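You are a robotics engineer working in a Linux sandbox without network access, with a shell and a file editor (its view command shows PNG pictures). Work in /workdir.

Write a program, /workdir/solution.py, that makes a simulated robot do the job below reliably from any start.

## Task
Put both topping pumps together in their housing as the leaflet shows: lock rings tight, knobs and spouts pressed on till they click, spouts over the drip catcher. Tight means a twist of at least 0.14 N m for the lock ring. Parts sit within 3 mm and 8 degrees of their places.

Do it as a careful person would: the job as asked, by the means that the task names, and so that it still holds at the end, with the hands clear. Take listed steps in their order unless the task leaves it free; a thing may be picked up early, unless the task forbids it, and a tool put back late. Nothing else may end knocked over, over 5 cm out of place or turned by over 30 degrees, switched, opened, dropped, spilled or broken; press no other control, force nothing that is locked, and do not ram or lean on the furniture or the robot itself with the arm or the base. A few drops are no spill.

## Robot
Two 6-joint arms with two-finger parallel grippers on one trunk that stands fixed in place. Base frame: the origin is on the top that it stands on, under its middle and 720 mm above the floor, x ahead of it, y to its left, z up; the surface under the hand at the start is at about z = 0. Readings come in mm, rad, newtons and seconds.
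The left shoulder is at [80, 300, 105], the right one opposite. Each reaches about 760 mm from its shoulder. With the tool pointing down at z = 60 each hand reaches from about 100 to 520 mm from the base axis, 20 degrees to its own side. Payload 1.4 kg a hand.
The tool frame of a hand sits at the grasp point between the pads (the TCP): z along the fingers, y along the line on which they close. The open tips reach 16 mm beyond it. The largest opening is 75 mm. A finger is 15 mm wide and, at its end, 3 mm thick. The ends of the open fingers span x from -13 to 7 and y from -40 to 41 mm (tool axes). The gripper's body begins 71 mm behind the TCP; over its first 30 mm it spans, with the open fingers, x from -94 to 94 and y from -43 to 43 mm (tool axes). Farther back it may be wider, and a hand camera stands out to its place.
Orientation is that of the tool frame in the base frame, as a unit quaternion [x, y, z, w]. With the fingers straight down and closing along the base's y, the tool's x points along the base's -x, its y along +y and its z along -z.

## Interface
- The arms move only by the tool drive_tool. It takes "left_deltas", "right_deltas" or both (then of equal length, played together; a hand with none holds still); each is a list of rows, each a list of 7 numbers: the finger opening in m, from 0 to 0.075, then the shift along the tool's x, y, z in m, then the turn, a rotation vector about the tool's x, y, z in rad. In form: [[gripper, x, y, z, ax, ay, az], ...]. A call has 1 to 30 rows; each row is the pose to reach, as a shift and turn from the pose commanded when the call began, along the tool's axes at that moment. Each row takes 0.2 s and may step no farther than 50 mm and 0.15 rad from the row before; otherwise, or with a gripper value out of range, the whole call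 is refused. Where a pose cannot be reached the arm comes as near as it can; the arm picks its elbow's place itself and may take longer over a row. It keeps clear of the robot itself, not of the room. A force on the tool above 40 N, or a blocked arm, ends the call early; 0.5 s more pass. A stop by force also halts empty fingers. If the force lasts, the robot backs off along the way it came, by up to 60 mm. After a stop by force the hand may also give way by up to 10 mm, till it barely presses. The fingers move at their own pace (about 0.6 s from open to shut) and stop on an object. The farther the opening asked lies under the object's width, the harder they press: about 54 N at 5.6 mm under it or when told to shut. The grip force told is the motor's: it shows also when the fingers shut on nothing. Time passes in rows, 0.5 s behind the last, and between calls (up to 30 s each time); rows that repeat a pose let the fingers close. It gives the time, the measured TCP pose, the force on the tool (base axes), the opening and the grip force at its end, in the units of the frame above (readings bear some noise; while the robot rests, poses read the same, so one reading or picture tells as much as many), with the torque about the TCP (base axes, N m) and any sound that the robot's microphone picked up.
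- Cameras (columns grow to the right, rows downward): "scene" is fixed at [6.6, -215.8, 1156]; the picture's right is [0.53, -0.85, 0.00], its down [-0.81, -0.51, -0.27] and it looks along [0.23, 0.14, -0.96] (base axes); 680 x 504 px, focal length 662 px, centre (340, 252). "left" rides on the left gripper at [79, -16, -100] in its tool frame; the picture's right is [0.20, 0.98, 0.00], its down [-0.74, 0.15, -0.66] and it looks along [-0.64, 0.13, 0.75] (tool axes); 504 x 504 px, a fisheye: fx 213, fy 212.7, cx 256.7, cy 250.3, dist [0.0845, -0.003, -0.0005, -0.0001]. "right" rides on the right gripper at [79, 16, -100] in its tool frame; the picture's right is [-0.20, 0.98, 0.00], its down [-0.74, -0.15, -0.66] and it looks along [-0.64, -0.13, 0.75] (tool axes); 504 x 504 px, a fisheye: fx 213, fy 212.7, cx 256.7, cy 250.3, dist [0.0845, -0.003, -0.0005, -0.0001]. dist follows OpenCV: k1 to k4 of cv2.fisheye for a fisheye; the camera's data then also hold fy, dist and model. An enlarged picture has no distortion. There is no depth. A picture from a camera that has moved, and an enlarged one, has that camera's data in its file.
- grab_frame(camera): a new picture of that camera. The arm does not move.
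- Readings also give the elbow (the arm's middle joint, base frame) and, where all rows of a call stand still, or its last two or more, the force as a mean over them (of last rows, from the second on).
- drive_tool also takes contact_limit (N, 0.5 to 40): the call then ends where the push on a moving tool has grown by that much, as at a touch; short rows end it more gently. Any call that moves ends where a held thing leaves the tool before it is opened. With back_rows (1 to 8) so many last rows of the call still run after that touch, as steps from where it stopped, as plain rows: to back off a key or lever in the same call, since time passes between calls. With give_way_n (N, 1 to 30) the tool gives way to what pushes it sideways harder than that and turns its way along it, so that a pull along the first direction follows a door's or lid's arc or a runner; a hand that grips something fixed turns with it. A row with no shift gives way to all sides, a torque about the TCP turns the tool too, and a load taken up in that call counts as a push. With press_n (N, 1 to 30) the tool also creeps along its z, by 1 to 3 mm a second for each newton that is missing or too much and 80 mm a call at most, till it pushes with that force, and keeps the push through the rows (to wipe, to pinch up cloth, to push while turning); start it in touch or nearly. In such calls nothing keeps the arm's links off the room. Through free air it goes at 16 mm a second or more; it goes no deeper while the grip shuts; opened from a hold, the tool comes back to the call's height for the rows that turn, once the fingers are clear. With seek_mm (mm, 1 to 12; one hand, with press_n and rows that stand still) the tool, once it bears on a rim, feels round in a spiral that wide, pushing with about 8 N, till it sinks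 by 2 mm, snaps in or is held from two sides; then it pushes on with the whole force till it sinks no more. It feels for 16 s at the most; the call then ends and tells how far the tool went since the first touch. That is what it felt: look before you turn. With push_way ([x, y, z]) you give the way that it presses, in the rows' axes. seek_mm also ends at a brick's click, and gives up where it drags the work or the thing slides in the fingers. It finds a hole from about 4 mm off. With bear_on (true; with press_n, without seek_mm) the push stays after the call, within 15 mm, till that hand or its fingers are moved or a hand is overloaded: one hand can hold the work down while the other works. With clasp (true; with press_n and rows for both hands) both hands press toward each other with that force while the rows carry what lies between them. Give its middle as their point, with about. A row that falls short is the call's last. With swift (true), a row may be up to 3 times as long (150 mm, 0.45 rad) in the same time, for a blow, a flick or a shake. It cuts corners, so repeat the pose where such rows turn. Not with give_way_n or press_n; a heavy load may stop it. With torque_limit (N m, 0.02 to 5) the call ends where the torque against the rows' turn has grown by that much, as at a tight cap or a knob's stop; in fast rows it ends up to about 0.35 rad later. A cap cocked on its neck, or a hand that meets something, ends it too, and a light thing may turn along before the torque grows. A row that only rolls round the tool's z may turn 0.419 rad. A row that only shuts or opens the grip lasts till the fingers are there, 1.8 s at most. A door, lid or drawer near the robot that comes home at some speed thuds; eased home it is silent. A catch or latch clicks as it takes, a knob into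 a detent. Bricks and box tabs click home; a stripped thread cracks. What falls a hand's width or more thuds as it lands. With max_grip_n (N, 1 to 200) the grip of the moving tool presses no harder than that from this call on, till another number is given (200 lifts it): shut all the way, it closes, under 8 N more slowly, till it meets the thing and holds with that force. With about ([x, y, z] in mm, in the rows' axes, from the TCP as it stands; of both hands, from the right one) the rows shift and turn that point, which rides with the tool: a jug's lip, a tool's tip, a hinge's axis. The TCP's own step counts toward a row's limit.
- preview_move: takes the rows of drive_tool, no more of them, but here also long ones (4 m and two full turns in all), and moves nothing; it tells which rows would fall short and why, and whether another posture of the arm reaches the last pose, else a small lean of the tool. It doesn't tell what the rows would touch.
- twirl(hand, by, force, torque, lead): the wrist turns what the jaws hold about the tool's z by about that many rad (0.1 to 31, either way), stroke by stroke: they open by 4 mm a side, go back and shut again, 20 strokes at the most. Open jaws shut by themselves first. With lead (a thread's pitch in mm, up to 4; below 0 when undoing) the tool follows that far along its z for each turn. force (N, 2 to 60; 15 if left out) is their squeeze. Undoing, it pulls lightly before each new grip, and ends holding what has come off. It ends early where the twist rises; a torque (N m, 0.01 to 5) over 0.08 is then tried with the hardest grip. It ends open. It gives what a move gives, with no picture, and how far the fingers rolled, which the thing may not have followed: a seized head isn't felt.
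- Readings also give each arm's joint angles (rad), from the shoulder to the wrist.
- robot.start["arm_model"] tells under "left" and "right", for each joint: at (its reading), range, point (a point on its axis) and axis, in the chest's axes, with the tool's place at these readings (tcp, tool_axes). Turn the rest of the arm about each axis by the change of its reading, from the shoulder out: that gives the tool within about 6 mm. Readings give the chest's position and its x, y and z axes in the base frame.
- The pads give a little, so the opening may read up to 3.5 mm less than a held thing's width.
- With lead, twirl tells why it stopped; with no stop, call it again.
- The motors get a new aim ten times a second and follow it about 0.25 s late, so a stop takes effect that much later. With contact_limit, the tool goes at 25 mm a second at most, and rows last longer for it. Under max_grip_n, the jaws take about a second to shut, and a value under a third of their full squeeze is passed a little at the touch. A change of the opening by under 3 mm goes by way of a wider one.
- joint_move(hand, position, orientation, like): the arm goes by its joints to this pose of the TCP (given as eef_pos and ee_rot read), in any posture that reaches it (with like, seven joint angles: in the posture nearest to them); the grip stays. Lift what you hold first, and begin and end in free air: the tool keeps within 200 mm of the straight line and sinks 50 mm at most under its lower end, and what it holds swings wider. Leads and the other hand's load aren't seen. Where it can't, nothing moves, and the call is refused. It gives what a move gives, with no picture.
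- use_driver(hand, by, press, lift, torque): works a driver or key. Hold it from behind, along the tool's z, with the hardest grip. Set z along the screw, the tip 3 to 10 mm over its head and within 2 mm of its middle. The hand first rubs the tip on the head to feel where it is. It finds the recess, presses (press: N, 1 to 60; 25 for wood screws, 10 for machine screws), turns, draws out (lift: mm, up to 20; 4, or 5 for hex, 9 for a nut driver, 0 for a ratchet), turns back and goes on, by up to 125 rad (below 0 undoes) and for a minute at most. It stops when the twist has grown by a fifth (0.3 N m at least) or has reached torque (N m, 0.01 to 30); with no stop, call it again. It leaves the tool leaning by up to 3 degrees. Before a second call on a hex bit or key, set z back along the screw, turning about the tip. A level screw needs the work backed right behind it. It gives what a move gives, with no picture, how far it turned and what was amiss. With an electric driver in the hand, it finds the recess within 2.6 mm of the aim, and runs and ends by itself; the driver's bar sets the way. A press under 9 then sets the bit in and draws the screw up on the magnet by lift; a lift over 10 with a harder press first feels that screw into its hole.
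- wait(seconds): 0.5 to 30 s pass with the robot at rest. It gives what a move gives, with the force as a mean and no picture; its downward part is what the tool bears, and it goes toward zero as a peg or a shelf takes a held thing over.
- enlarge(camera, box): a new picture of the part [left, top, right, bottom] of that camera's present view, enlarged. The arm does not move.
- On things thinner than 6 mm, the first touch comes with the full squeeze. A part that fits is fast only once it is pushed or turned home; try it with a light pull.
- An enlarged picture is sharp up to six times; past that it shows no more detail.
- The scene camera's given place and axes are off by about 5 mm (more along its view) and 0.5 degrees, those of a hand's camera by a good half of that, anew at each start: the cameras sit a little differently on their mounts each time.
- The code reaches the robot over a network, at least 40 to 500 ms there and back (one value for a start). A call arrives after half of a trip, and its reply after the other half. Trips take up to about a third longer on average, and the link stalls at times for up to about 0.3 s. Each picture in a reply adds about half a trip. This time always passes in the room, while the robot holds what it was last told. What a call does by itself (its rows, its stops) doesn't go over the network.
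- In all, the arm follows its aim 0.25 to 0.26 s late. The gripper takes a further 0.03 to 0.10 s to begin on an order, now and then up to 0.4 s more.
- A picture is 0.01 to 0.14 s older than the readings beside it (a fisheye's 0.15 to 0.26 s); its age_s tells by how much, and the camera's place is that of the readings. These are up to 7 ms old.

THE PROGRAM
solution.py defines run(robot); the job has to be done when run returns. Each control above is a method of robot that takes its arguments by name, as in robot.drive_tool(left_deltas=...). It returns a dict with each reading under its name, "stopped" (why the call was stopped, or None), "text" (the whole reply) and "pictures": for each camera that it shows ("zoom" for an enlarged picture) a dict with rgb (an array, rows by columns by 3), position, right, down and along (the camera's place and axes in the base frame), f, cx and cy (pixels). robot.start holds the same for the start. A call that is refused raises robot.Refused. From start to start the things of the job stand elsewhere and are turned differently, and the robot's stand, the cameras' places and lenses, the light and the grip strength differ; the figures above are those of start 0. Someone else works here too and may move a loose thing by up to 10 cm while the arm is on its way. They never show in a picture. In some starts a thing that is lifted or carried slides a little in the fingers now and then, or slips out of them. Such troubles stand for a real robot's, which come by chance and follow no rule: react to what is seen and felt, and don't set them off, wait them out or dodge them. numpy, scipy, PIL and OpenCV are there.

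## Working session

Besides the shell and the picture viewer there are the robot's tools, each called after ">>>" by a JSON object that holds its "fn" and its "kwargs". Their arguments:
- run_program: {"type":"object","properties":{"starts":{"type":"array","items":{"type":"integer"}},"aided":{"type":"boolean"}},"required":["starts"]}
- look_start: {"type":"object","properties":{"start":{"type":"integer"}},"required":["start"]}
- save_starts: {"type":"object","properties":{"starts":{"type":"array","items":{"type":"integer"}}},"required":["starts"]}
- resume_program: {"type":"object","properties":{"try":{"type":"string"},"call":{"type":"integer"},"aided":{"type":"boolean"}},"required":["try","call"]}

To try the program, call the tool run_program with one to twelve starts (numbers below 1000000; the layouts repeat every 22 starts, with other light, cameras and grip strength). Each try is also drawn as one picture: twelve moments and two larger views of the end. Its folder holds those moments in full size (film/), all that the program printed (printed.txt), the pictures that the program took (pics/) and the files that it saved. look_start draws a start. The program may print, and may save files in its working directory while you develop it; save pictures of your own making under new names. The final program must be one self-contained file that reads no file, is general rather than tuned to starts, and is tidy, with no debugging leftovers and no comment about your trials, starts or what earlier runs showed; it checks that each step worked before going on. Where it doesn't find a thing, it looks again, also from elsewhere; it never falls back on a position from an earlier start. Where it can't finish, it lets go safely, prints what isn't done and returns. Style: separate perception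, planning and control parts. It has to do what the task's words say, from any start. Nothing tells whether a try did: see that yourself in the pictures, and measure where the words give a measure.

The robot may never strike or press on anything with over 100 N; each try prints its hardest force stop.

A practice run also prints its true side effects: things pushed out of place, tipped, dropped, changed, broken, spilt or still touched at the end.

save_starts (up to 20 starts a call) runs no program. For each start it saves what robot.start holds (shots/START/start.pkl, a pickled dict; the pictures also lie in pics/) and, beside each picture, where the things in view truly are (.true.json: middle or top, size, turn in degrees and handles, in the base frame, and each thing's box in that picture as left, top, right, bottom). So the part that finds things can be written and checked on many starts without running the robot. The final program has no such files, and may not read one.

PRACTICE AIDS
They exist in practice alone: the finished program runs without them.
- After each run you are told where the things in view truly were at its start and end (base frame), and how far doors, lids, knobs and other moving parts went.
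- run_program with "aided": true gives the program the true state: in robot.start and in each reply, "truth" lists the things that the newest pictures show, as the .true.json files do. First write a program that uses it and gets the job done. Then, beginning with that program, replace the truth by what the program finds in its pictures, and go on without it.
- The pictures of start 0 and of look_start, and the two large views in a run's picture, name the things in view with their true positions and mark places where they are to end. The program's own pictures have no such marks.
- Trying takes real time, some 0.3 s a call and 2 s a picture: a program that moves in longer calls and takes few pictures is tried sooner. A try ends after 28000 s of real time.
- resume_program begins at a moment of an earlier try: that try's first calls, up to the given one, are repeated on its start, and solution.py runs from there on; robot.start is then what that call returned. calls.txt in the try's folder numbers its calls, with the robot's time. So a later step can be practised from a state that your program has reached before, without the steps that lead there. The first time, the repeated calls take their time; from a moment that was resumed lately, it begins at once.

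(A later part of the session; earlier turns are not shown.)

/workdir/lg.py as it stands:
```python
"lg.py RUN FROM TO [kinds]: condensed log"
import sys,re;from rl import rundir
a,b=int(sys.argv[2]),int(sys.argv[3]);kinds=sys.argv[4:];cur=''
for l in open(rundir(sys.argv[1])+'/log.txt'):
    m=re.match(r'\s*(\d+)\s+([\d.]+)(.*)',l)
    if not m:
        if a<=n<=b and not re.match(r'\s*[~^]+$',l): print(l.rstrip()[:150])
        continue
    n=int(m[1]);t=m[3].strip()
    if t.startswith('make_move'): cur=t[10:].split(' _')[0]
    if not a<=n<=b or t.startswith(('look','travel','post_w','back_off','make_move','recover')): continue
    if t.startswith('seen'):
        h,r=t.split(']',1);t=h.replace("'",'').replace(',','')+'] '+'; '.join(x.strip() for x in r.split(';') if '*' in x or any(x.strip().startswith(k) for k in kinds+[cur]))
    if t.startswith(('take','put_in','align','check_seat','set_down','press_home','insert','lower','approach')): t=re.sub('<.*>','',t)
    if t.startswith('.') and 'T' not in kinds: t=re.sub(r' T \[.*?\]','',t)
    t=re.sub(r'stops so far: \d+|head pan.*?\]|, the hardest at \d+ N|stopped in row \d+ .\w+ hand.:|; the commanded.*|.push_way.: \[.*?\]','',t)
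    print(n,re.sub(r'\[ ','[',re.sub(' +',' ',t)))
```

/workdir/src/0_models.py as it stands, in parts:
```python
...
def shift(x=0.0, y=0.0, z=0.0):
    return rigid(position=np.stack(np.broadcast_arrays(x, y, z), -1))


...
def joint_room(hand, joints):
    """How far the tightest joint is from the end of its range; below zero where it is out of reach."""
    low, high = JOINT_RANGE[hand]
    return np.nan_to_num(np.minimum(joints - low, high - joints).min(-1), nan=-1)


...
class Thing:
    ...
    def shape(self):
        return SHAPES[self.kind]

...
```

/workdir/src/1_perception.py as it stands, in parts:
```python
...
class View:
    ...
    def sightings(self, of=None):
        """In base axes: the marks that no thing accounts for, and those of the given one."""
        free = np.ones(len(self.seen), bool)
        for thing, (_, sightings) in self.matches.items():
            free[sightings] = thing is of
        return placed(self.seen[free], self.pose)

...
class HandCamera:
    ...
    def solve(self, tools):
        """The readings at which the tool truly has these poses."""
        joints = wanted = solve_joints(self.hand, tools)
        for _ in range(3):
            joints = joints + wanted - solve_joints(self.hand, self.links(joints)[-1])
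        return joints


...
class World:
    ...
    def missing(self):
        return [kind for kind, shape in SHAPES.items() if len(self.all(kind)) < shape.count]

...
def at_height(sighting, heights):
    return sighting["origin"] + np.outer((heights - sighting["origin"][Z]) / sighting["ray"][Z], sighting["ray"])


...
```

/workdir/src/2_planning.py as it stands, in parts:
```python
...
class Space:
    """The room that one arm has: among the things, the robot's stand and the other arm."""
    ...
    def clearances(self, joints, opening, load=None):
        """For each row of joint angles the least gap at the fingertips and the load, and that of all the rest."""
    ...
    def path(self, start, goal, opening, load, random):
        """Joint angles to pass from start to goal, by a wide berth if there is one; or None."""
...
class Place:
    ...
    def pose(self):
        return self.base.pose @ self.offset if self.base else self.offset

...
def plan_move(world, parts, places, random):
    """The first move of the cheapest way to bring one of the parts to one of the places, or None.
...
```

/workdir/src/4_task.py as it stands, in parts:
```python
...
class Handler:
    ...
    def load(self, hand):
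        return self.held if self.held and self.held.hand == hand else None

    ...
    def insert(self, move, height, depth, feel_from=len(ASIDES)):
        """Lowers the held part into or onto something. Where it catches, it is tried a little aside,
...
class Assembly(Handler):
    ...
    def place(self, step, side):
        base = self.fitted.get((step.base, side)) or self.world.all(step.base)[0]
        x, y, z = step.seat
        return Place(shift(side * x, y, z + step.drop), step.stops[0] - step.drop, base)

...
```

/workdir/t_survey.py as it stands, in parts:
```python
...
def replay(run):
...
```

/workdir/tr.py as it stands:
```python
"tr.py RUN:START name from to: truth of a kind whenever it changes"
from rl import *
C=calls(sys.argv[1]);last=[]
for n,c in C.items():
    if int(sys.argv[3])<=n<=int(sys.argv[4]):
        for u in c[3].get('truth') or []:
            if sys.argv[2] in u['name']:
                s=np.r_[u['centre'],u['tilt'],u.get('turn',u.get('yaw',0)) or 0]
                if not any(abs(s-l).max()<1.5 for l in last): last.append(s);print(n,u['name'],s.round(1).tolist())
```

View /tmp/m.png

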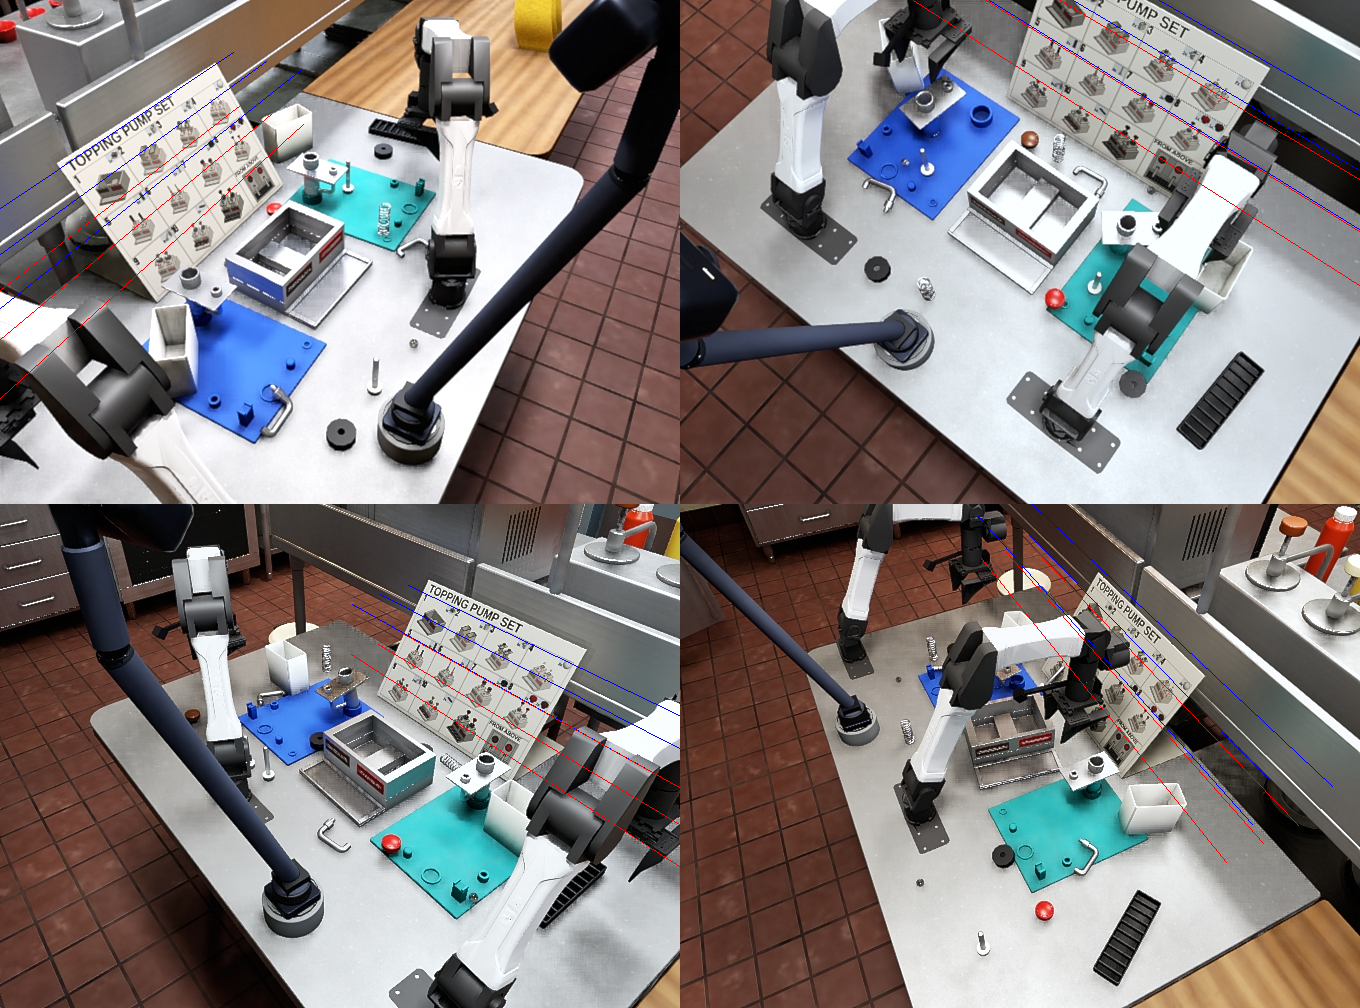

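```bash
cd /workdir; sed -n 195,309p src/0_models.py; cat t_survey.py; python3 lg.py 021:134 627 640 catcher | cut -c1-200 | head -40
```

```text
def corners(name, x, ys, z):
    return [(name, (side * x, y, z)) for side in (-1, 1) for y in ys]


MARKS = ["ball", "spring end", "rod tip", "piston", "ring top", "ring foot", "brown cap", "knob foot", "red cap",
         "stub", "collar", "first bend", "second bend", "nozzle", "neck", "socket", "barrel foot", "lid front",
         "lid back", "jar rim", "jar foot", "catcher corner", "outer corner", "inner corner", "tray corner",
         "brown label", "red label", "board corner", "cup", "ball seat", "spring peg", "plunger seat", "spout seat",
         "spout rest", "step 1", "step 4", "step 7", "step 10", "plan view", "fingertip"]
# How poorly the size of each mark tells its distance; a corner looks much the same from near and far.
RANGE_DOUBT = np.array([0.65 if {"corner", "lid", "jar"} & set(name.split()) else 0.35 for name in MARKS])


class Shape:
    """A kind of thing: the marks seen on it, its solids, and the directions that are up when it rests.

    symmetry tells how many turns about z look alike (0: all). A flat thing never leaves the table's plane."""

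    def __init__(self, count, marks, solids, rests=((0, 0, 1),), symmetry=1, flat=False):
        self.count, self.symmetry, self.flat = count, symmetry, flat
        self.mark_ids = np.array([MARKS.index(name) for name, _ in marks])
        self.marks = np.array([point for _, point in marks], float)
        self.solids = np.array(solids, float)
        self.rests = unit(np.array(rests, float))
        around = turn(Z, (np.arange(16) + 0.01) * PI / 8)[:, :2, X]
        self.hull = np.vstack([s[:3] + np.c_[np.sign(around) * (s[3:5] - s[6]) + around * s[6], np.full(16, z)]
                               for s in self.solids for z in (-s[5], s[5])])
        self.middle = (self.hull.min(0) + self.hull.max(0)) / 2
        self.radius = norm(self.hull - self.middle, axis=1).max()

    def nearest_rest(self, pose):
        """The resting direction that is most nearly up at this pose, in base axes."""
        rests = self.rests
        if self.symmetry == 0:
            rests = carry(turn(Z, np.arctan2(pose[Z, Y], pose[Z, X])), rests)
        rests = rests @ pose[:3, :3].T
        return rests[rests[:, Z].argmax()]


def board_shape(side):
    holders = [("cup", -48, 91, 22, 30), ("ball seat", -88, -112, 9, 12), ("spring peg", -34, -112, 8, 24),
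               ("plunger seat", 26, -112, 18, 13), ("spout seat", 88, -48, 10, 20), ("spout rest", 88, -110, 13, 43)]
    return Shape(1, corners("board corner", 109, (-139, 139), 7.5) + [(n, (side * x, y, z)) for n, x, y, _, z in holders],
                 [block(-110, 110, -140, 140, 0, 8)] + [post(r, 8, z + 1, side * x, y) for _, x, y, r, z in holders],
                 flat=True)


def knob_shape(cap):
    return Shape(1, [(cap, (0, 0, 26)), ("knob foot", (0, 0, 0))], [post(9, 0, 12), post(18, 12, 25)],
                 rests=[(0, 0, 1), (1, 0, 0), (0, 0, -1)], symmetry=0)


SHAPES = {
    "housing": Shape(1, corners("outer corner", 100, (-33.7, 99), 82) + corners("inner corner", 82.2, (-24, 88.9), 82)
                     + corners("tray corner", 100, (-99,), 10.7)
                     + [("brown label", (-51.9, -34, 57.1)), ("red label", (51.9, -34, 57.1))],
                     [block(-100, 100, -33.7, 99, 0, 82), block(-100, 100, -99, 0, 0, 9), block(-100, 100, -99, -95, 0, 15),
                      block(-100, -92, -99, 0, 0, 15), block(92, 100, -99, 0, 0, 15)], flat=True),
    "left board": board_shape(-1),
    "right board": board_shape(1),
    "leaflet": Shape(1, [("step 1", (-200.6, 46.4, 252.9)), ("step 4", (200.6, 46.4, 252.9)), ("step 7", (2, 0.2, 169.7)),
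                         ("step 10", (-98.9, -46.6, 85.5)), ("plan view", (103, -45.2, 87.9))],
                     [block(-212, 212, -97 + z * 0.556, 100, 0, z + 12) for z in range(0, 284, 12)], flat=True),
    "jar": Shape(2, corners("jar rim", 27.3, (-53.3, 53.3), 100) + corners("jar foot", 27.5, (-53.7, 53.7), 0.5),
                 tub(29, 55, 100, 2.2), rests=[(0, 0, 1), (1, 0, 0), (-1, 0, 0)], symmetry=2),
    "body": Shape(2, [("neck", (0, 0, 114)), ("socket", (0, -54.3, 102)), ("barrel foot", (0, 0, 0))]
                  + corners("lid front", 31, (-73.1,), 90.5) + corners("lid back", 31, (41,), 90.5),
                  [post(16.7, 0, 114), block(-31, 31, -73.1, 41, 88, 90.5), block(-26, 26, -68, 36, 81, 88),
                   post(9.4, 90, 102, y=-54.3), block(-4.5, 4.5, -59, 0, 37, 81)],
                  rests=[(0, 0, 1), (1, 0, 0.17), (-1, 0, 0.17), (0, -1, 0.28)]),
    "ball": Shape(2, [("ball", (0, 0, 8))], [post(5, 0, 16), post(8, 3, 13)], symmetry=0),
    "spring": Shape(2, [("spring end", (0, 0, 1)), ("spring end", (0, 0, 69))], [post(11.8, 0, 70)],
                    rests=[(0, 0, 1), (1, 0, 0)], symmetry=0),
    "plunger": Shape(2, [("rod tip", (0, 0, 84)), ("piston", (0, 0, 11.8))], [post(12.5, 0, 12), post(5, 12, 84)],
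                     rests=[(0, 0, 1), (1, 0, -0.105)], symmetry=0),
    "ring": Shape(2, [("ring top", (0, 0, 17.6)), ("ring foot", (0, 0, 0))], [post(23.5, 0, 17.6)],
                  rests=[(0, 0, 1), (1, 0, 0), (0, 0, -1)], symmetry=0),
    "brown knob": knob_shape("brown cap"),
    "red knob": knob_shape("red cap"),
    "spout": Shape(2, [("stub", (0, 0, 0)), ("collar", (0, 0, 17.6)), ("first bend", (0, 0, 48.3)),
                       ("second bend", (0, -62.1, 48.3)), ("nozzle", (0, -62.1, 29.2))],
                   [post(4.5, 0, 11), post(8.5, 10.6, 24.6), post(6, 24, 48), block(-6, 6, -63, 1, 42.3, 54.3),
                    post(6, 29.2, 48, y=-62.1)], rests=[(1, 0.01, -0.1), (-1, 0.01, -0.1)]),
    "catcher": Shape(1, corners("catcher corner", 88.3, (-24.3, 24.3), 19),
                     tub(90, 26, 19, 2.5) + [block(x - 1.5, x + 1.5, -25, 25, 0, 18) for x in range(-72, 73, 18)], symmetry=2),
}
LIFT = 45.0   # a part is lifted straight off the table by this much


@dataclass(eq=False)
class Thing:
    kind: str
    pose: np.ndarray
    since: int = 0               # the first picture that shows it where it is now
    belief: tuple = None         # (pose, spread): what is known of its place without pictures
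    fitted: bool = False         # it has been put into the housing
    hand: str = None             # the hand that holds it
    in_hand: np.ndarray = None   # its pose in that hand's tool frame
    width: float = 0.0           # between the fingers that hold it
    lift: float = LIFT           # how far it must rise to come free
    screwed: float = 0.0         # how far a ring has been turned on
    failed_takes: tuple = ()     # the tool poses at which the fingers didn't get hold of it
    failed_grasps: tuple = ()    # those, in its own frame, with which it didn't go into its place
    stopovers: tuple = ()        # the places where it is planned to get a new grip

    @property
    def shape(self):
        return SHAPES[self.kind]

    @property
    def middle(self):
        return self.pose[:3, :3] @ self.shape.middle + self.pose[:3, 3]


"t_survey.py RUN:START...: replays the survey offline; prints errors over 3 mm / 5 deg against the truth"
from rl import *
import sol,harness,time
from sol import *
class Fake:
    Refused=KeyError
    def __init__(s,C): s.C=C;s.n=0;s.start=C[0][3]
    def __getattr__(s,name):
        def call(**kw):
            s.n+=1
            while s.C[s.n][1]!=name: s.n+=1
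            r=dict(s.C[s.n][3]);r['pictures']={k:dict(p,rgb=cv2.imdecode(np.frombuffer(p['rgb'],'u1'),1)) for k,p in r['pictures'].items()};return r
        return call
def replay(run):
    C={}
    for c in stream(rundir(run)+'/calls.pkl'):
        C[c[0]]=c
        if c[0]>40: break
    job=Assembly(Fake(C));job.survey();T=[]
    for n in range(job.rig.robot.n,-1,-1):
        for u in C[n][3].get('truth') or []:
            if u['name'] in harness.NAME.values() and not any(u['name']==t['name'] and norm(np.subtract(u['centre'],t['centre']))<15 for t in T): T.append(u)
    return job,T
if __name__=='__main__':
  for run in sys.argv[1:]:
    t0=time.process_time();job,T=replay(run);harness.W=type('W',(),dict(truth=T));G=harness.gauge(job.world);out=[];E=[]
    for t in job.world.things:
        if t.kind not in harness.NAME: continue
        u=harness.true_of(t)
        if not u: out.append(f'FALSE? {t.kind} {t.middle.round()}');continue
        T=[x for x in T if x is not u];e=t.middle-carry(G,np.array([u['centre']]))[0];d=np.degrees(lean(t.pose));E.append(norm(e))
        if norm(e)>3.5 or t.kind!='ball' and min(abs(d-u['tilt']),abs(180-d-u['tilt']) if t.kind=='spring' else 99)>5: out.append(f"{t.kind} {e} {d:.0f}/{u['tilt']}")
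    print(run,f'{time.process_time()-t0:.0f}s rms {np.median(E):.2f}','; '.join(out),job.world.missing(),[(u['name'],u['centre'],u['tilt']) for u in T],flush=True)
627 seen [s13 l47 r42 r42] 
627 plan <catcher right from [385. -253. 8.] to [238. 177. 9.] w39.0 g[0. -4.1 22.8] gz[-0. -0.2 -1. ] tilt 10/10> 0.4s
628 . l 15 [81.9 613.5 334.7] F [-0.7 -1. -5.3] w 34.5
628 take 
628 approach 
629 . r 30 [386.9 -251.8 73.7] F [-3. 1.4 -0.8] w 49.6
630 . r 2 [386.6 -257.6 71.6] F [3.7 -0.9 -0.1] w 49.6
631 seen [r8] 
632 . r 6 [386.2 -249.5 24.3] F [1. -0.2 0.1] w 49.6
633 seen [r6] 
634 . r 3 [385.7 -247.7 21.5] F [-0.1 -0.4 0.6] w 49.6
635 seen [r6] 
636 . r 1 {'max_grip_n': 50} [385.3 -247.6 21.6] F [0.7 -0.5 0.9] w 38.2
637 . r 6 [382.6 -248.3 62.4] F [-0.2 -0.3 -0.8] w 38.2
637 put_in catcher 0
637 -> travel False
637 -> travel False
637 SETBACK there is no clear way
637 plan <catcher right from [385. -253. 8.] to [238. 177. 9.] w38.2 g[0. -5.1 23.4] gz[-0. -0.2 -1. ] tilt 10/10> 0.2s
638 . l 13 [333.5 243.4 263.5] F [0.6 1.4 1.8] w 34.5
638 put_in catcher 0
638 -> travel False
639 . l 13 [83.9 611.4 339.1] F [-0.5 1.3 1.5] w 34.5
639 -> travel False
639 SETBACK there is no clear way
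639 plan <catcher right from [385. -253. 8.] to [238. 177. 9.] w38.2 g[0. -5.1 23.4] gz[-0. -0.2 -1. ] tilt 10/10> 0.2s
640 . l 17 [265.6 325.7 116.2] F [0.7 0. -0.3] w 34.5
640 put_in catcher 0
640 -> travel False
```

```bash
cd /workdir; cat > /tmp/a.py <<'E'
import sys;sys.path.insert(0,'/workdir')
from t_survey import *
job,T=replay('021:136');w=job.world
print(w.missing())
sh=SHAPES['leaflet']
for v in w.views:
    s=v.sightings();s=s[np.isin(s['mark'],sh.mark_ids)]
    if len(s): print(v.number,v.camera,[(int(x['mark']),round(float(x['trust']),2),at_height(x,sh.marks[x['mark']-34,2])[0,:2].round().tolist()) for x in s if x['trust']>.2])
print([(t.kind,t.pose[:2,3].round(),np.degrees(np.arctan2(t.pose[1,0],t.pose[0,0])).round()) for t in w.things if t.shape.flat])
import glob
for f in sorted(glob.glob('runs/019*/ck*.pkl'))+['runs/021_start134/ck637.pkl']:
    j=harness.load(f);print(f,[(t.kind[:6],t.pose[:2,3].round().tolist(),int(np.degrees(np.arctan2(t.pose[1,0],t.pose[0,0])).round())) for t in j.world.things if t.shape.flat])
w=j.world;part=j.held;m=plan_move(w,[part],[j.place(STEPS[-1],0)],j.random);sp=Space(w,'right')
for d in [(0,0,0),(0,0,18),(0,0,30),(-10,0,20),(-20,0,20),(-40,0,25),(-60,0,30),(-90,0,40),(-60,-60,40),(-60,0,80),(-90,-60,100)]:
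    q=sp.model.solve((shift(*d)@m.give)[None]);print(d,q.round(2),joint_room('right',q),sp.clearances(q,38.,part),sp.clearances(q,38.))
E
python3 /tmp/a.py 2>&1 | cut -c1-250
```

```text
['leaflet', 'spring']
0 scene []
1 scene [(38, 0.29, [549.0, -340.0])]
3 scene [(38, 0.85, [548.0, -340.0])]
4 scene [(38, 0.82, [549.0, -340.0])]
10 right [(37, 0.21, [555.0, -137.0]), (36, 0.4, [586.0, -239.0]), (38, 0.66, [549.0, -339.0])]
14 right [(38, 0.89, [547.0, -342.0])]
17 left [(37, 0.4, [562.0, -141.0])]
18 right [(37, 0.7, [552.0, -137.0])]
20 right [(38, 0.43, [549.0, -341.0]), (37, 0.47, [684.0, -365.0]), (37, 0.59, [556.0, -136.0])]
21 left [(37, 0.51, [557.0, -140.0])]
22 right [(38, 0.86, [548.0, -341.0]), (37, 0.29, [556.0, -137.0])]
24 right [(37, 0.26, [557.0, -135.0])]
[('housing', array([ 310., -218.]), np.float64(-95.0)), ('left board', array([325.,  15.]), np.float64(-91.0)), ('right board', array([ 317., -476.]), np.float64(-91.0))]
runs/019_start100/ck117.pkl [('housin', [183.0, -134.0], -89), ('left b', [345.0, 118.0], -91), ('right ', [352.0, -388.0], -93), ('leafle', [610.0, -129.0], -91)]
runs/019_start100/ck36.pkl [('housin', [183.0, -134.0], -89), ('left b', [345.0, 118.0], -91), ('right ', [353.0, -387.0], -93), ('leafle', [610.0, -129.0], -91)]
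runs/019_start101/ck121.pkl [('housin', [316.0, -61.0], -95), ('left b', [294.0, 175.0], -89), ('right ', [299.0, -315.0], -89), ('leafle', [575.0, -62.0], -89)]
runs/019_start101/ck37.pkl [('housin', [316.0, -61.0], -95), ('left b', [295.0, 175.0], -89), ('right ', [300.0, -316.0], -89), ('leafle', [576.0, -63.0], -89)]
runs/019_start103/ck124.pkl [('housin', [387.0, 52.0], -89), ('left b', [318.0, 328.0], -87), ('right ', [341.0, -172.0], -90), ('leafle', [612.0, 91.0], -89)]
runs/019_start103/ck37.pkl [('housin', [387.0, 52.0], -89), ('left b', [318.0, 329.0], -87), ('right ', [341.0, -172.0], -90), ('leafle', [612.0, 91.0], -89)]
runs/019_start104/ck138.pkl [('housin', [300.0, -224.0], -90), ('left b', [333.0, 22.0], -90), ('right ', [335.0, -470.0], -90), ('leafle', [611.0, -203.0], -94)]
runs/019_start104/ck36.pkl [('housin', [300.0, -224.0], -90), ('left b', [333.0, 21.0], -90), ('right ', [334.0, -469.0], -90), ('leafle', [611.0, -203.0], -94)]
runs/019_start106/ck140.pkl [('housin', [291.0, -231.0], -89), ('left b', [326.0, 21.0], -90), ('right ', [327.0, -470.0], -90), ('leafle', [594.0, -223.0], -91)]
runs/019_start106/ck37.pkl [('housin', [291.0, -231.0], -89), ('left b', [326.0, 21.0], -90), ('right ', [327.0, -470.0], -90), ('leafle', [594.0, -222.0], -90)]
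runs/019_start107/ck236.pkl [('housin', [400.0, -224.0], 7), ('left b', [348.0, 23.0], -90), ('right ', [350.0, -468.0], -90), ('leafle', [629.0, -197.0], -90)]
runs/019_start107/ck37.pkl [('housin', [401.0, -224.0], 7), ('left b', [349.0, 24.0], -90), ('right ', [352.0, -467.0], -89), ('leafle', [630.0, -195.0], -90)]
runs/019_start109/ck229.pkl [('housin', [317.0, 166.0], -90), ('left b', [341.0, 417.0], -91), ('right ', [337.0, -75.0], -93), ('leafle', [609.0, 152.0], -91)]
runs/019_start109/ck37.pkl [('housin', [317.0, 166.0], -90), ('left b', [341.0, 417.0], -91), ('right ', [338.0, -75.0], -93), ('leafle', [609.0, 152.0], -91)]
runs/019_start89/ck158.pkl [('housin', [304.0, -129.0], -90), ('left b', [339.0, 116.0], -90), ('right ', [338.0, -372.0], -89), ('leafle', [613.0, -129.0], -93)]
runs/019_start89/ck35.pkl [('housin', [304.0, -129.0], -90), ('left b', [339.0, 116.0], -90), ('right ', [338.0, -372.0], -90), ('leafle', [614.0, -129.0], -93)]
runs/019_start90/ck114.pkl [('housin', [308.0, 176.0], -91), ('left b', [344.0, 421.0], -91), ('right ', [340.0, -70.0], -90), ('leafle', [624.0, 183.0], -91)]
runs/019_start90/ck35.pkl [('housin', [308.0, 176.0], -91), ('left b', [344.0, 420.0], -91), ('right ', [340.0, -70.0], -90), ('leafle', [624.0, 183.0], -91)]
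runs/019_start92/ck116.pkl [('housin', [310.0, -216.0], -94), ('left b', [325.0, 16.0], -91), ('right ', [318.0, -474.0], -91), ('leafle', [598.0, -237.0], -92)]
runs/019_start92/ck36.pkl [('housin', [310.0, -216.0], -94), ('left b', [326.0, 16.0], -91), ('right ', [319.0, -474.0], -91), ('leafle', [598.0, -237.0], -92)]
runs/019_start95/ck118.pkl [('housin', [284.0, 183.0], 92), ('left b', [339.0, 418.0], -90), ('right ', [334.0, -72.0], -91), ('leafle', [597.0, 163.0], -92)]
runs/019_start95/ck36.pkl [('housin', [285.0, 183.0], 92), ('left b', [339.0, 419.0], -90), ('right ', [334.0, -72.0], -91), ('leafle', [598.0, 162.0], -92)]
runs/019_start96/ck121.pkl [('housin', [314.0, -222.0], -10), ('left b', [331.0, 21.0], -90), ('right ', [334.0, -469.0], -90), ('leafle', [604.0, -206.0], -91)]
runs/019_start96/ck37.pkl [('housin', [315.0, -222.0], -10), ('left b', [332.0, 21.0], -90), ('right ', [334.0, -470.0], -90), ('leafle', [605.0, -207.0], -91)]
runs/021_start134/ck637.pkl [('housin', [306.0, 177.0], -90), ('left b', [340.0, 422.0], -90), ('right ', [338.0, -69.0], -90), ('leafle', [622.0, 186.0], -91)]
(0, 0, 0) [[ 1.4  0.9  0.9  1.2  0.2 -1.8]] [0.3] (array([-0.8]), array([3.6])) (array([7.8]), array([3.6]))
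(0, 0, 18) [[ 1.4  0.9  0.8  1.3  0.2 -1.8]] [0.2] (array([6.1]), array([4.3])) (array([19.6]), array([4.3]))
(0, 0, 30) [[ 1.4  0.9  0.8  1.4  0.2 -1.8]] [0.2] (array([6.1]), array([1.2])) (array([19.6]), array([1.2]))
(-10, 0, 20) [[ 1.4  0.9  0.8  1.3  0.2 -1.8]] [0.2] (array([13.6]), array([3.1])) (array([27.8]), array([3.1]))
(-20, 0, 20) [[ 1.4  0.9  0.8  1.3  0.2 -1.7]] [0.2] (array([13.6]), array([2.7])) (array([23.9]), array([2.7]))
(-40, 0, 25) [[ 1.4  0.9  0.8  1.3  0.2 -1.7]] [0.2] (array([18.6]), array([2.4])) (array([27.4]), array([2.4]))
(-60, 0, 30) [[ 1.5  0.9  0.8  1.4  0.2 -1.7]] [0.2] (array([23.7]), array([3.])) (array([37.2]), array([3.]))
(-90, 0, 40) [[ 1.6  0.9  0.8  1.4  0.2 -1.6]] [0.1] (array([10.8]), array([11.9])) (array([32.1]), array([11.9]))
(-60, -60, 40) [[ 1.5  0.6  1.3  1.2  0.2 -1.7]] [0.4] (array([33.6]), array([3.])) (array([40.]), array([3.]))
(-60, 0, 80) [[nan nan nan nan nan nan]] [-1.] (array([nan]), array([nan])) (array([nan]), array([nan]))
(-90, -60, 100) [[ 1.6  0.6  1.1  1.4  0.2 -1.6]] [0.1] (array([40.]), array([23.7])) (array([40.]), array([23.7]))
```

```bash
cd /workdir; python3 lg.py 021:132 536 580 plunger | cut -c1-160; python3 tr.py 021:132 "pump knob" 536 580;  python3 tr.py 021:132 "plunger" 536 580
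```

```text
536 seen [s21 r27 l22] *brown knob [-1.3 1.7 1.4] 6/14; catcher [-1.7 -2.8 -1.7] 0/0
537 . l 5 [346.3 22.4 228. ] F [-1.1 0.8 -1.1] w 34.4
540 seen [s21 r27 l28] *brown knob [-0.4 2.4 0.8] 0/8; catcher [-1.6 -2.7 -1.7] 0/0
541 . l 7 [344.9 23.6 214.6] F [-1.1 0.2 0.1] w 34.4
541 -> lower 3.07914067546173
541 press_home 
542 . l 10 [343.4 23.6 211.4] F [0.1 0.1 5.6] w 34.4
545 seen [s21 r27 l29] *brown knob [0.3 0.7 0.3] 0/7; catcher [-1.5 -2.7 -1.8] 0/0
546 . l 8 [341.4 24.5 209.9] F [0.3 -0.6 10. ] w 34.4
549 seen [s21 r27 l30] *brown knob [0.7 0.1 -0.2] 0/8; catcher [-1.2 -2.7 -1.8] 0/0
550 . l 9 [339.3 24.5 207.6] F [0.3 -0.5 14.2] w 34.4
553 seen [s21 r27 l29] *brown knob [0.6 -1. 0.3] 0/8; catcher [-1.1 -2.6 -1.8] 0/0
554 . l 10 [338.2 25.8 199.9] F [0.3 -1. 18.1] w 34.4
557 seen [s21 r27 l16] *brown knob [1.2 0.1 -3.6] 0/7; catcher [-1. -2.5 -1.8] 0/0
557 let_go brown knob
558 . l 12 [342.7 22.4 212.6] F [-1.8 1.5 2.4] w 34.4
559 . l 1 [339.3 25. 204.2] F [-0.5 0.4 0.9] w 62.4
560 . l 2 [336.4 26.7 199.7] F [0.3 0.7 1.5] w 62.4
561 . l 6 [309.2 53.8 232.9] F [0.9 -0.7 0.6] w 62.4
561 SETBACK it didn't click
564 seen [s25 r29 l37] catcher [-1. -2.6 -1.8] 0/0
564 check_seat body -1 _
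564 plan <brown knob left from [353. 32. 191.] to [354. 32. 178.] w36.0 g[0. 0. 18.] gz[-0.7 0. -0.7] tilt 43/45> 0.2s
564 take 
564 approach 
565 . l 20 [355.8 64. 237.4] F [0.4 -0.7 0.4] w 62.4
566 seen [l39] catcher [-1. -2.5 -1.8] 0/0
567 . l 6 [348.1 23.2 198.9] F [2.6 -0.1 1.7] w 62.4
568 seen [l34] catcher [-0.9 -2.5 -1.8] 0/0
569 . l 1 {'max_grip_n': 50} [347.7 23.4 199.3] F [-0.5 0.4 0.3] w 34.3 heard: snap
570 . l 4 [347.1 24.2 216. ] F [1.1 -0.5 -1.5] w 34.3
570 put_in brown knob -1
571 . l 3 [348. 23.8 219. ] F [-1.4 -0.3 -1.5] w 34.3
571 insert 18.0 0 2
571 lower 18.0 0 _
571 align 18.0
574 seen [s23 r27 l32] *brown knob [-0.1 0.4 -0.1] 1/1; catcher [-1.1 -2.3 -1.9] 0/0; plunger [-0.3 0.6 -18.6] 0/1
575 . l 7 [347.5 23.1 199.7] F [2. -0.1 -0.8] w 34.3
575 -> lower 0.3850341260952064
575 press_home 
575 let_go brown knob
576 . l 2 [347.2 22.2 199.8] F [0.5 -0.1 -0.7] w 34.3
577 . l 1 [347.3 22.2 199.9] F [1.2 -0. -0. ] w 62.1
578 . l 6 [355.2 61.1 235.1] F [-0.9 0.4 -0.8] w 62.1
536 pump knob [360.0, 19.0, 204.0, 14.0, 60.0]
537 pump knob [352.0, 26.0, 206.0, 8.0, 60.0]
541 pump knob [351.0, 27.0, 193.0, 8.0, 60.0]
542 pump knob [351.0, 28.0, 191.0, 7.0, 60.0]
554 pump knob [349.0, 30.0, 191.0, 7.0, 59.0]
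559 pump knob [351.0, 28.0, 191.0, 0.0, 59.0]
570 pump knob [351.0, 28.0, 208.0, 0.0, 60.0]
571 pump knob [352.0, 27.0, 211.0, 1.0, 60.0]
536 plunger [352.0, 27.0, 146.0, 0.0, -32.0]
536 plunger [352.0, -77.0, 146.0, 0.0, 136.0]
570 plunger [351.0, 28.0, 162.0, 0.0, -32.0]
571 plunger [352.0, 28.0, 165.0, 1.0, -32.0]
```

```bash
cd /workdir; python3 lg.py 021:132 668 722 | cut -c1-160; python3 tr.py 021:132 spout 668 725
```

```text
671 seen [s16 r12 l3 l16] spout @[340. 1. 302.] 114; catcher [-0.6 -2.4 -1.9] 0/0
672 . l 6 [309. 10.3 344.5] F [-1. 0. 0.] w 43.4
673 seen [l6] spout @[340. 0. 302.] 114; catcher [-0.6 -2.4 -1.9] 0/0
674 . l 3 [310. 11.7 346.9] F [-1. 0.5 -0.7] w 43.4
675 seen [l6] spout @[341. 0. 301.] 114; catcher [-0.6 -2.5 -1.9] 0/0
676 . l 1 {'max_grip_n': 54} [310.5 11.8 346.5] F [-0.4 -0.2 0.2] w 15.3
677 . r 1 [332.6 -25. 282.1] F [-0.4 -0.4 -0.4] w 29.4
678 . r 6 [326.8 -60.8 314.3] F [-1.6 0.1 -0.1] w 29.4
678 -> make_move False
678 plan <spout left from [341. 0. 301.] to [299. 31. 117.] w15.3 g[-6.1 1.6 28.5] gz[0.7 -0.2 -0.7] tilt 107/45> 1.9s
679 . r 7 [178.4 -129.5 192.6] F [-0.1 -0.7 -0.1] w 29.4
679 put_in spout -1
680 . l 24 [295.1 28.8 169.1] F [-1.3 0.2 -0.1] w 15.3
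680 insert 19.0 0 0
680 lower 19.0 0 _
680 align 19.0
683 seen [s26 r27 l34] spout @[270. 31. 164.] 1; catcher [-0.5 -2.5 -1.9] 0/0
684 . l 7 [294.9 28.7 150.8] F [-1.8 0.3 0.5] w 15.3
684 -> lower 2.050386726235473
684 press_home 
685 . l 8 [294.9 29.5 148.7] F [0.3 -0.4 4.7] w 15.3
688 seen [s26 r22 l30] spout @[270. 32. 145.] 1; catcher [-0.5 -2.5 -1.9] 0/0
689 . l 7 [293.5 29.5 147.5] F [1. -0.1 9.5] w 15.3
692 seen [s27 r27 l31] spout @[269. 31. 144.] 1; catcher [-0.4 -2.5 -1.9] 0/0
693 . l 8 [292.3 29.6 146.4] F [0.7 0.3 14.1] w 15.3
696 seen [s27 r23 l33] spout @[269. 31. 144.] 2; catcher [-0.4 -2.5 -1.9] 0/0
697 . l 8 [291.3 30.3 144.5] F [0.4 -0.2 20.1] w 15.3
700 seen [s27 r25 l32] spout @[269. 32. 144.] 1; catcher [-0.4 -2.6 -1.9] 0/0
700 let_go spout
701 . l 9 [293.5 28.7 150.7] F [0.4 0. 0.6] w 15.3
702 . l 1 [293.6 29. 148.3] F [0.3 0.2 0.7] w 35.1
703 . l 2 [294.2 29.1 147.5] F [-0.9 1.1 -0.4] w 35.1
704 . l 6 [304.2 66.6 182.9] F [2.2 0.2 0.9] w 35.1
704 SETBACK it didn't click
707 seen [s27 r34 l36] catcher [-0.3 -2.6 -1.9] 0/0
707 check_seat body -1 _
707 plan <spout left from [268. 31. 145.] to [299. 31. 117.] w12.0 g[-0. -19.2 49.9] gz[0. 0.6 -0.8] tilt 42/38> 2.1s
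708 . r 18 [330. -134.6 258.4] F [-3.5 0.1 -3.6] w 29.4
708 take 
708 approach 
709 . l 30 [241.7 105.4 176.9] F [0.9 -0.9 0.7] w 38.8
710 . l 12 [229.1 21.6 211.1] F [-0.4 0.5 -0.2] w 38.8
711 seen [l46] catcher [-0.3 -2.6 -1.9] 0/0
715 seen [s24 r28 l34 l49] catcher [-0.3 -2.6 -2. ] 0/0
716 . l 6 [265.7 16.8 178.2] F [-0.5 0.3 0.6] w 38.8
717 seen [l46] catcher [-0.2 -2.6 -2. ] 0/0
718 . l 3 [265.7 17.1 173.9] F [-0.1 0.8 -0.3] w 38.8
719 seen [l44] catcher [-0.2 -2.6 -2. ] 0/0
720 . l 1 {'max_grip_n': 54} [265.9 17.2 173. ] F [-0.5 0.8 -0.2] w 10.6
721 . l 4 [266.5 17.1 189.5] F [-0.4 0.3 -1.6] w 10.6
721 put_in spout -1
722 . l 8 [269.4 17.2 193.8] F [0.1 1.2 0.4] w 10.6
722 insert 19.0 0 0
722 lower 19.0 0 _
722 align 19.0
668 spout [267.0, -78.0, 145.0, 0.0, -88.0]
```

```bash
cd /workdir; for s in 132 134 136 140; do echo == $s; grep "plan <spout\|plan <.*knob\|heard\|didn't click" runs/021_start$s/log.txt | grep -v "thud" | sed -e 's/from \[[^]]*\]//' -e 's/ T \[.*\] w/ w/' | tr -s ' ' | cut -c1-130 | grep -v "to \[[^]]* \([0-9]\|[0-9][0-9]\|[23][0-9][0-9]\)\.\]"; done
```

```text
== 132
 509 819.6 plan <brown knob left to [354. 32. 178.] w36.0 g[-5.7 0. 23.7] gz[ 0.7 0. -0.7] tilt 39/45> 0.2s
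 561 881.1 SETBACK it didn't click
 564 881.1 plan <brown knob left to [354. 32. 178.] w36.0 g[ 0. 0. 18.] gz[-0.7 0. -0.7] tilt 43/45> 0.2s
 569 890.4 . l 1 {'max_grip_n': 50} [347.7 23.4 199.3] F [-0.5 0.4 0.3] w 34.3 heard: snap
 581 899.3 plan <red knob right to [356. -74. 178.] w36.0 g[-2. 0. 21.5] gz[ 0.5 0. -0.9] tilt 27/30> 0.2s
 593 917.7 . r 7 [353.2 -88.1 191.8] F [-0.1 -0.2 6.1] w 34.2 heard: snap
 624 956.2 plan <spout right to [302. -76. 117.] w17.0 g[ 8.7 0. 29.3] gz[-0.8 0. -0.6] tilt 44/52> 4.1s
 644 991.2 . r 8 [307.8 -90.1 143.1] F [-0. -2.5 6.6] w 15.8 heard: snap
 678 1041.9 plan <spout left to [299. 31. 117.] w15.3 g[-6.1 1.6 28.5] gz[ 0.7 -0.2 -0.7] tilt 107/45> 1.9s
 704 1071.8 SETBACK it didn't click
 707 1071.8 plan <spout left to [299. 31. 117.] w12.0 g[ -0. -19.2 49.9] gz[ 0. 0.6 -0.8] tilt 42/38> 2.1s
 727 1102.9 . l 8 [268.4 16.6 171.9] F [-1.6 0.5 4.8] w 10.6 heard: snap
== 134
 489 781.6 plan <brown knob left to [355. 230. 179.] w36.0 g[-1.4 0. 21.8] gz[ 0.3 0. -0.9] tilt 20/20> 0.2s
 506 804.9 . l 6 [350.4 226.9 193. ] F [-1.2 0.1 4. ] w 34.2 heard: snap
 512 808.7 plan <red knob left to [353. 124. 179.] w36.0 g[-1.4 0. 21.8] gz[ 0.3 0. -0.9] tilt 22/20> 0.2s
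 528 829.0 . l 6 [350.7 129.7 193.9] F [ 0.8 -0.3 5.1] w 34.6 heard: snap
 534 833.0 plan <spout right to [299. 126. 117.] w17.0 g[11. -0. 22.5] gz[-1. 0. 0.] tilt 5/90> 4.4s
 553 863.6 . r 10 [289.9 119. 153.6] F [ 0.2 -0. 4.9] w 15.7 heard: snap
 583 900.8 plan <spout right to [299. 229. 117.] w10.6 g[ 4.4 -21.2 56.4] gz[-0.5 0.3 -0.8] tilt 67/34> 2.0s
 592 922.3 SETBACK it didn't click
 595 922.3 plan <spout right to [299. 229. 117.] w10.6 g[ 4.4 -21.6 56.1] gz[-0.4 0.3 -0.8] tilt 41/34> 1.7s
 603 940.6 SETBACK it didn't click
 606 940.6 plan <spout right to [299. 229. 117.] w10.6 g[ 4.1 -20.4 56.5] gz[-0.5 0.3 -0.8] tilt 39/33> 2.2s
 611 948.0 . r 7 [270.4 228.8 188.1] F [-0.6 1.6 1.6] w 10.6 heard: snap
== 136
1189 1510.2 plan <red knob right to [ 355. -273. 179.] w36.0 g[-1.4 0. 21.8] gz[ 0.3 0. -0.9] tilt 20/20> 0.2s
1205 1531.2 . r 7 [ 371.6 -264.8 207. ] F [1.3 1.1 1.9] w 34.4 heard: snap | stops so far: 1
1211 1535.1 plan <spout left to [ 309. -166. 117.] w17.0 g[-12.1 -3.2 22.5] gz[1. 0.3 0. ] tilt 28/90> 5.1s
1227 1575.2 . l 15 [ 309. -151.7 156.7] F [ 0.3 -0.5 3.8] w 15.0 heard: snap | stops so far: 1
1258 1611.8 plan <spout right to [ 300. -269. 117.] w17.0 g[10.5 -2.8 28.8] gz[-0.8 0.2 -0.5] tilt 39/60> 1.9s
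1273 1639.2 . r 7 [ 306.5 -286.4 147.6] F [-0.7 -0.6 5.8] w 15.1 heard: snap | stops so far: 1
== 140
 665 1131.1 plan <brown knob right to [ 269. -166. 180.] w36.0 g[-1.4 0. 21.8] gz[ 0.3 0. -0.9] tilt 18/21> 0.2s
 682 1158.0 . r 6 [ 274.7 -165.4 200. ] F [ 0. -0.5 4. ] w 34.3 heard: snap
 688 1162.5 plan <red knob right to [ 373. -182. 179.] w36.0 g[-1.4 0. 21.8] gz[ 0.3 0. -0.9] tilt 20/20> 0.2s
 707 1192.6 . r 6 [ 381.3 -181.6 201.4] F [-1.1 -0.4 1.4] w 34.5 heard: snap
 713 1197.1 plan <spout left to [ 259. -219. 117.] w17.0 g[-11.7 3.1 25.7] gz[ 0.9 -0.3 -0.3] tilt 25/75> 3.4s
 728 1235.3 . l 1 {'press_n': 5, 'seek_mm': 5, 'push_way': [0.971369673703557, 0.012910550065052923, 0.23722199456640347]} [ 247.3
 782 1325.4 plan <spout right to [ 363. -235. 117.] w10.6 g[ -1.8 -21.3 55.5] gz[ 0.2 0.3 -0.9] tilt 96/24> 2.1s
 793 1350.7 . r 1 {'press_n': 5, 'seek_mm': 5, 'push_way': [0.35900683100721237, 0.2461927149672033, 0.9002795356927962]} [ 364.9 
```

```bash
cd /workdir; python3 lg.py 021:134 583 612 | cut -c1-160; python3 lg.py 021:132 509 536 | cut -c1-130; for s in 134 140; do grep "SETBACK" runs/021_start$s/log.txt | grep -v "left the tool\|clear way\|click"; done
```

```text
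583 . l 6 [204.2 109.7 327.6] F [-0.7 -0.5 -0.4] w 34.5
583 -> make_move False
583 plan <spout right from [189. 36. 309.] to [299. 229. 117.] w10.6 g[4.4 -21.2 56.4] gz[-0.5 0.3 -0.8] tilt 67/34> 2.0s
584 . l 12 [289. 338.3 184. ] F [1.4 0.1 0.3] w 34.5
584 put_in spout -1
585 . r 11 [265.8 230.2 208.1] F [-0.6 -2.4 0.8] w 10.6
585 insert 19.0 0 0
585 lower 19.0 0 _
585 align 19.0
588 seen [s16 l22 r20] *spout [2.2 0.6 0.5] 1/1
589 . r 8 [267.4 232.3 198.1] F [0.2 0.8 2.8] w 10.6
590 . r 1 {'press_n': 5, 'seek_mm': 5, } [268.3 240.5 190. ] F [-0.3 1. 5.2] w 10.6 it sank and bears again, or is held from two sides
590 -> lower 2.4364077459363784
590 press_home 
591 . r 2 [267.8 240.3 189.3] F [-0. 0.1 0.3] w 10.6
592 . r 6 [267.7 237. 242.5] F [0.3 -0.9 -0.2] w 10.6
592 SETBACK it didn't click
595 seen [s15 l33 r23] *spout [3.3 0.7 -0.1] 7/5
595 check_seat body -1 _
595 plan <spout right from [271. 242. 199.] to [299. 229. 117.] w10.6 g[4.4 -21.6 56.1] gz[-0.4 0.3 -0.8] tilt 41/34> 1.7s
595 put_in spout -1
596 . r 4 [265.4 228. 205.9] F [-1.4 -0.2 -0.1] w 10.6
596 insert 19.0 0 0
596 lower 19.0 0 _
596 align 19.0
599 seen [s16 l23 r25] *spout [3.7 -0.3 1.9] 2/2
600 . r 9 [270.2 233.8 198.1] F [-1. -5.6 0.3] w 10.6
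601 . r 1 {'press_n': 5, 'seek_mm': 5, } [270.4 239.3 190.5] F [-0.3 0.8 5.4] w 10.6 it sank and bears again, or is held from two sides
601 -> lower 2.9207890532801173
601 press_home 
602 . r 2 [270.3 239.3 190.1] F [0.2 0.5 0. ] w 10.6
603 . r 6 [269.6 238.6 240.8] F [1.7 1.3 0.8] w 10.6
603 SETBACK it didn't click
606 seen [s16 l32 r22] *spout [1.9 0.7 0.2] 6/4; catcher [0.2 -2.3 -2.1] 0/0; ball [1.7 -2.5 0. ] 0/80; spring [1.7 -2.7 0.1] 0/0
606 check_seat body -1 _
606 plan <spout right from [271. 243. 197.] to [299. 229. 117.] w10.6 g[4.1 -20.4 56.5] gz[-0.5 0.3 -0.8] tilt 39/33> 2.2s
606 put_in spout -1
607 . r 4 [269.9 229.5 208.8] F [-1.4 -3.7 0.1] w 10.6
607 insert 19.0 0 0
607 lower 19.0 0 _
607 align 19.0
610 seen [s15 l24 r23] *spout [2.8 0.1 -0.4] 1/3; catcher [0.2 -2.3 -2.1] 0/0; ball [1.7 -2.5 0. ] 0/80; spring [1.7 -2.6 0.1] 0/0
611 . r 7 [270.4 228.8 188.1] F [-0.6 1.6 1.6] w 10.6 heard: snap
611 -> lower 1.7308020077830122
611 press_home 
611 let_go spout
612 . r 2 [270.8 228.8 187.8] F [-1.5 -3.5 -0.6] w 10.6
509 . r 6 [344.9 -97.8 190.3] F [-1.2 -0.1 -0.2] w 57.5
509 plan <brown knob left from [455. 76. 13.] to [354. 32. 178.] w36.0 g[-5.7 0. 23.7] gz[0.7 0. -0.7] tilt 39/45> 0.2s
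510 . r 12 [381.9 -160. 335. ] F [-2.1 1.3 -2.1] w 57.5
510 take 
510 approach 
511 . l 8 [461.6 103.3 70.4] F [-1.4 0.7 -1.3] w 55.4
512 seen [l12] catcher [-0.7 -2.8 -1.6] 0/0
513 . l 6 [454.3 66.2 28. ] F [-1.8 1.1 1. ] w 55.4
514 seen [l5] catcher [-0.7 -2.8 -1.6] 0/0
515 . l 1 {'max_grip_n': 50} [453.8 66.8 26.3] F [-0.4 0.2 0. ] w 34.4
516 . l 5 [454. 67.9 64.9] F [-0.5 0.6 -1.2] w 34.4
516 put_in brown knob -1
517 . l 18 [347.7 21.2 232.6] F [1.2 0.2 0.2] w 34.4
517 insert 18.0 0 2
517 lower 18.0 0 _
517 align 18.0
520 seen [s21 r28 l27] *brown knob [-2.3 1.9 0.7] 0/6; catcher [-0.2 -2.9 -1.7] 0/0
521 . l 7 [346. 22.6 220.8] F [-0.9 0.7 1.8] w 34.4
521 -> lower 8.453647427288672
522 . l 4 [345.3 24.1 231.2] F [0.4 -1.2 0.7] w 34.4
522 lower 18.0 0 _
522 align 18.0
525 seen [s21 r28 l29] *brown knob [-1.5 2.6 0.8] 1/7; catcher [-0.8 -2.7 -1.7] 0/0
526 . l 7 [347.3 21.6 223.7] F [-1.4 -0.3 2.8] w 34.4
526 -> lower 10.08570621504353
527 . l 4 [347.6 21.8 230. ] F [-0.2 0.2 -0.4] w 34.4
527 lower 18.0 0 _
527 align 18.0
530 seen [s21 r28 l27] *brown knob [-1.9 2.3 1.4] 1/9; catcher [-1. -2.7 -1.7] 0/0
531 . l 8 [349.9 20.1 224.2] F [-1.2 0.8 3.5] w 34.4
532 . l 1 {'press_n': 5, 'seek_mm': 5, } [354.9 13.3 219.7] F [-0.4 0.2 5.9] w 34.4 it sank and bears again, or is held from two s
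532 -> lower 5.118569135640257
533 . l 3 [352.9 15.9 227. ] F [-0.1 0.7 0. ] w 34.4
533 lower 18.0 0 _
533 align 18.0
536 seen [s21 r27 l22] *brown knob [-1.3 1.7 1.4] 6/14; catcher [-1.7 -2.8 -1.7] 0/0
 184  255.9    SETBACK the fingers didn't get round the spring
 331  447.0    SETBACK the ring doesn't lie as planned
 649 1066.2 SETBACK GIVEUP catcher
 291  420.8    SETBACK the spring wasn't seen where it had been
 382  543.2    SETBACK the fingers didn't get round the plunger
 394  564.4    SETBACK the plunger wasn't seen where it had been
 627 1018.6 SETBACK GIVEUP ring
```

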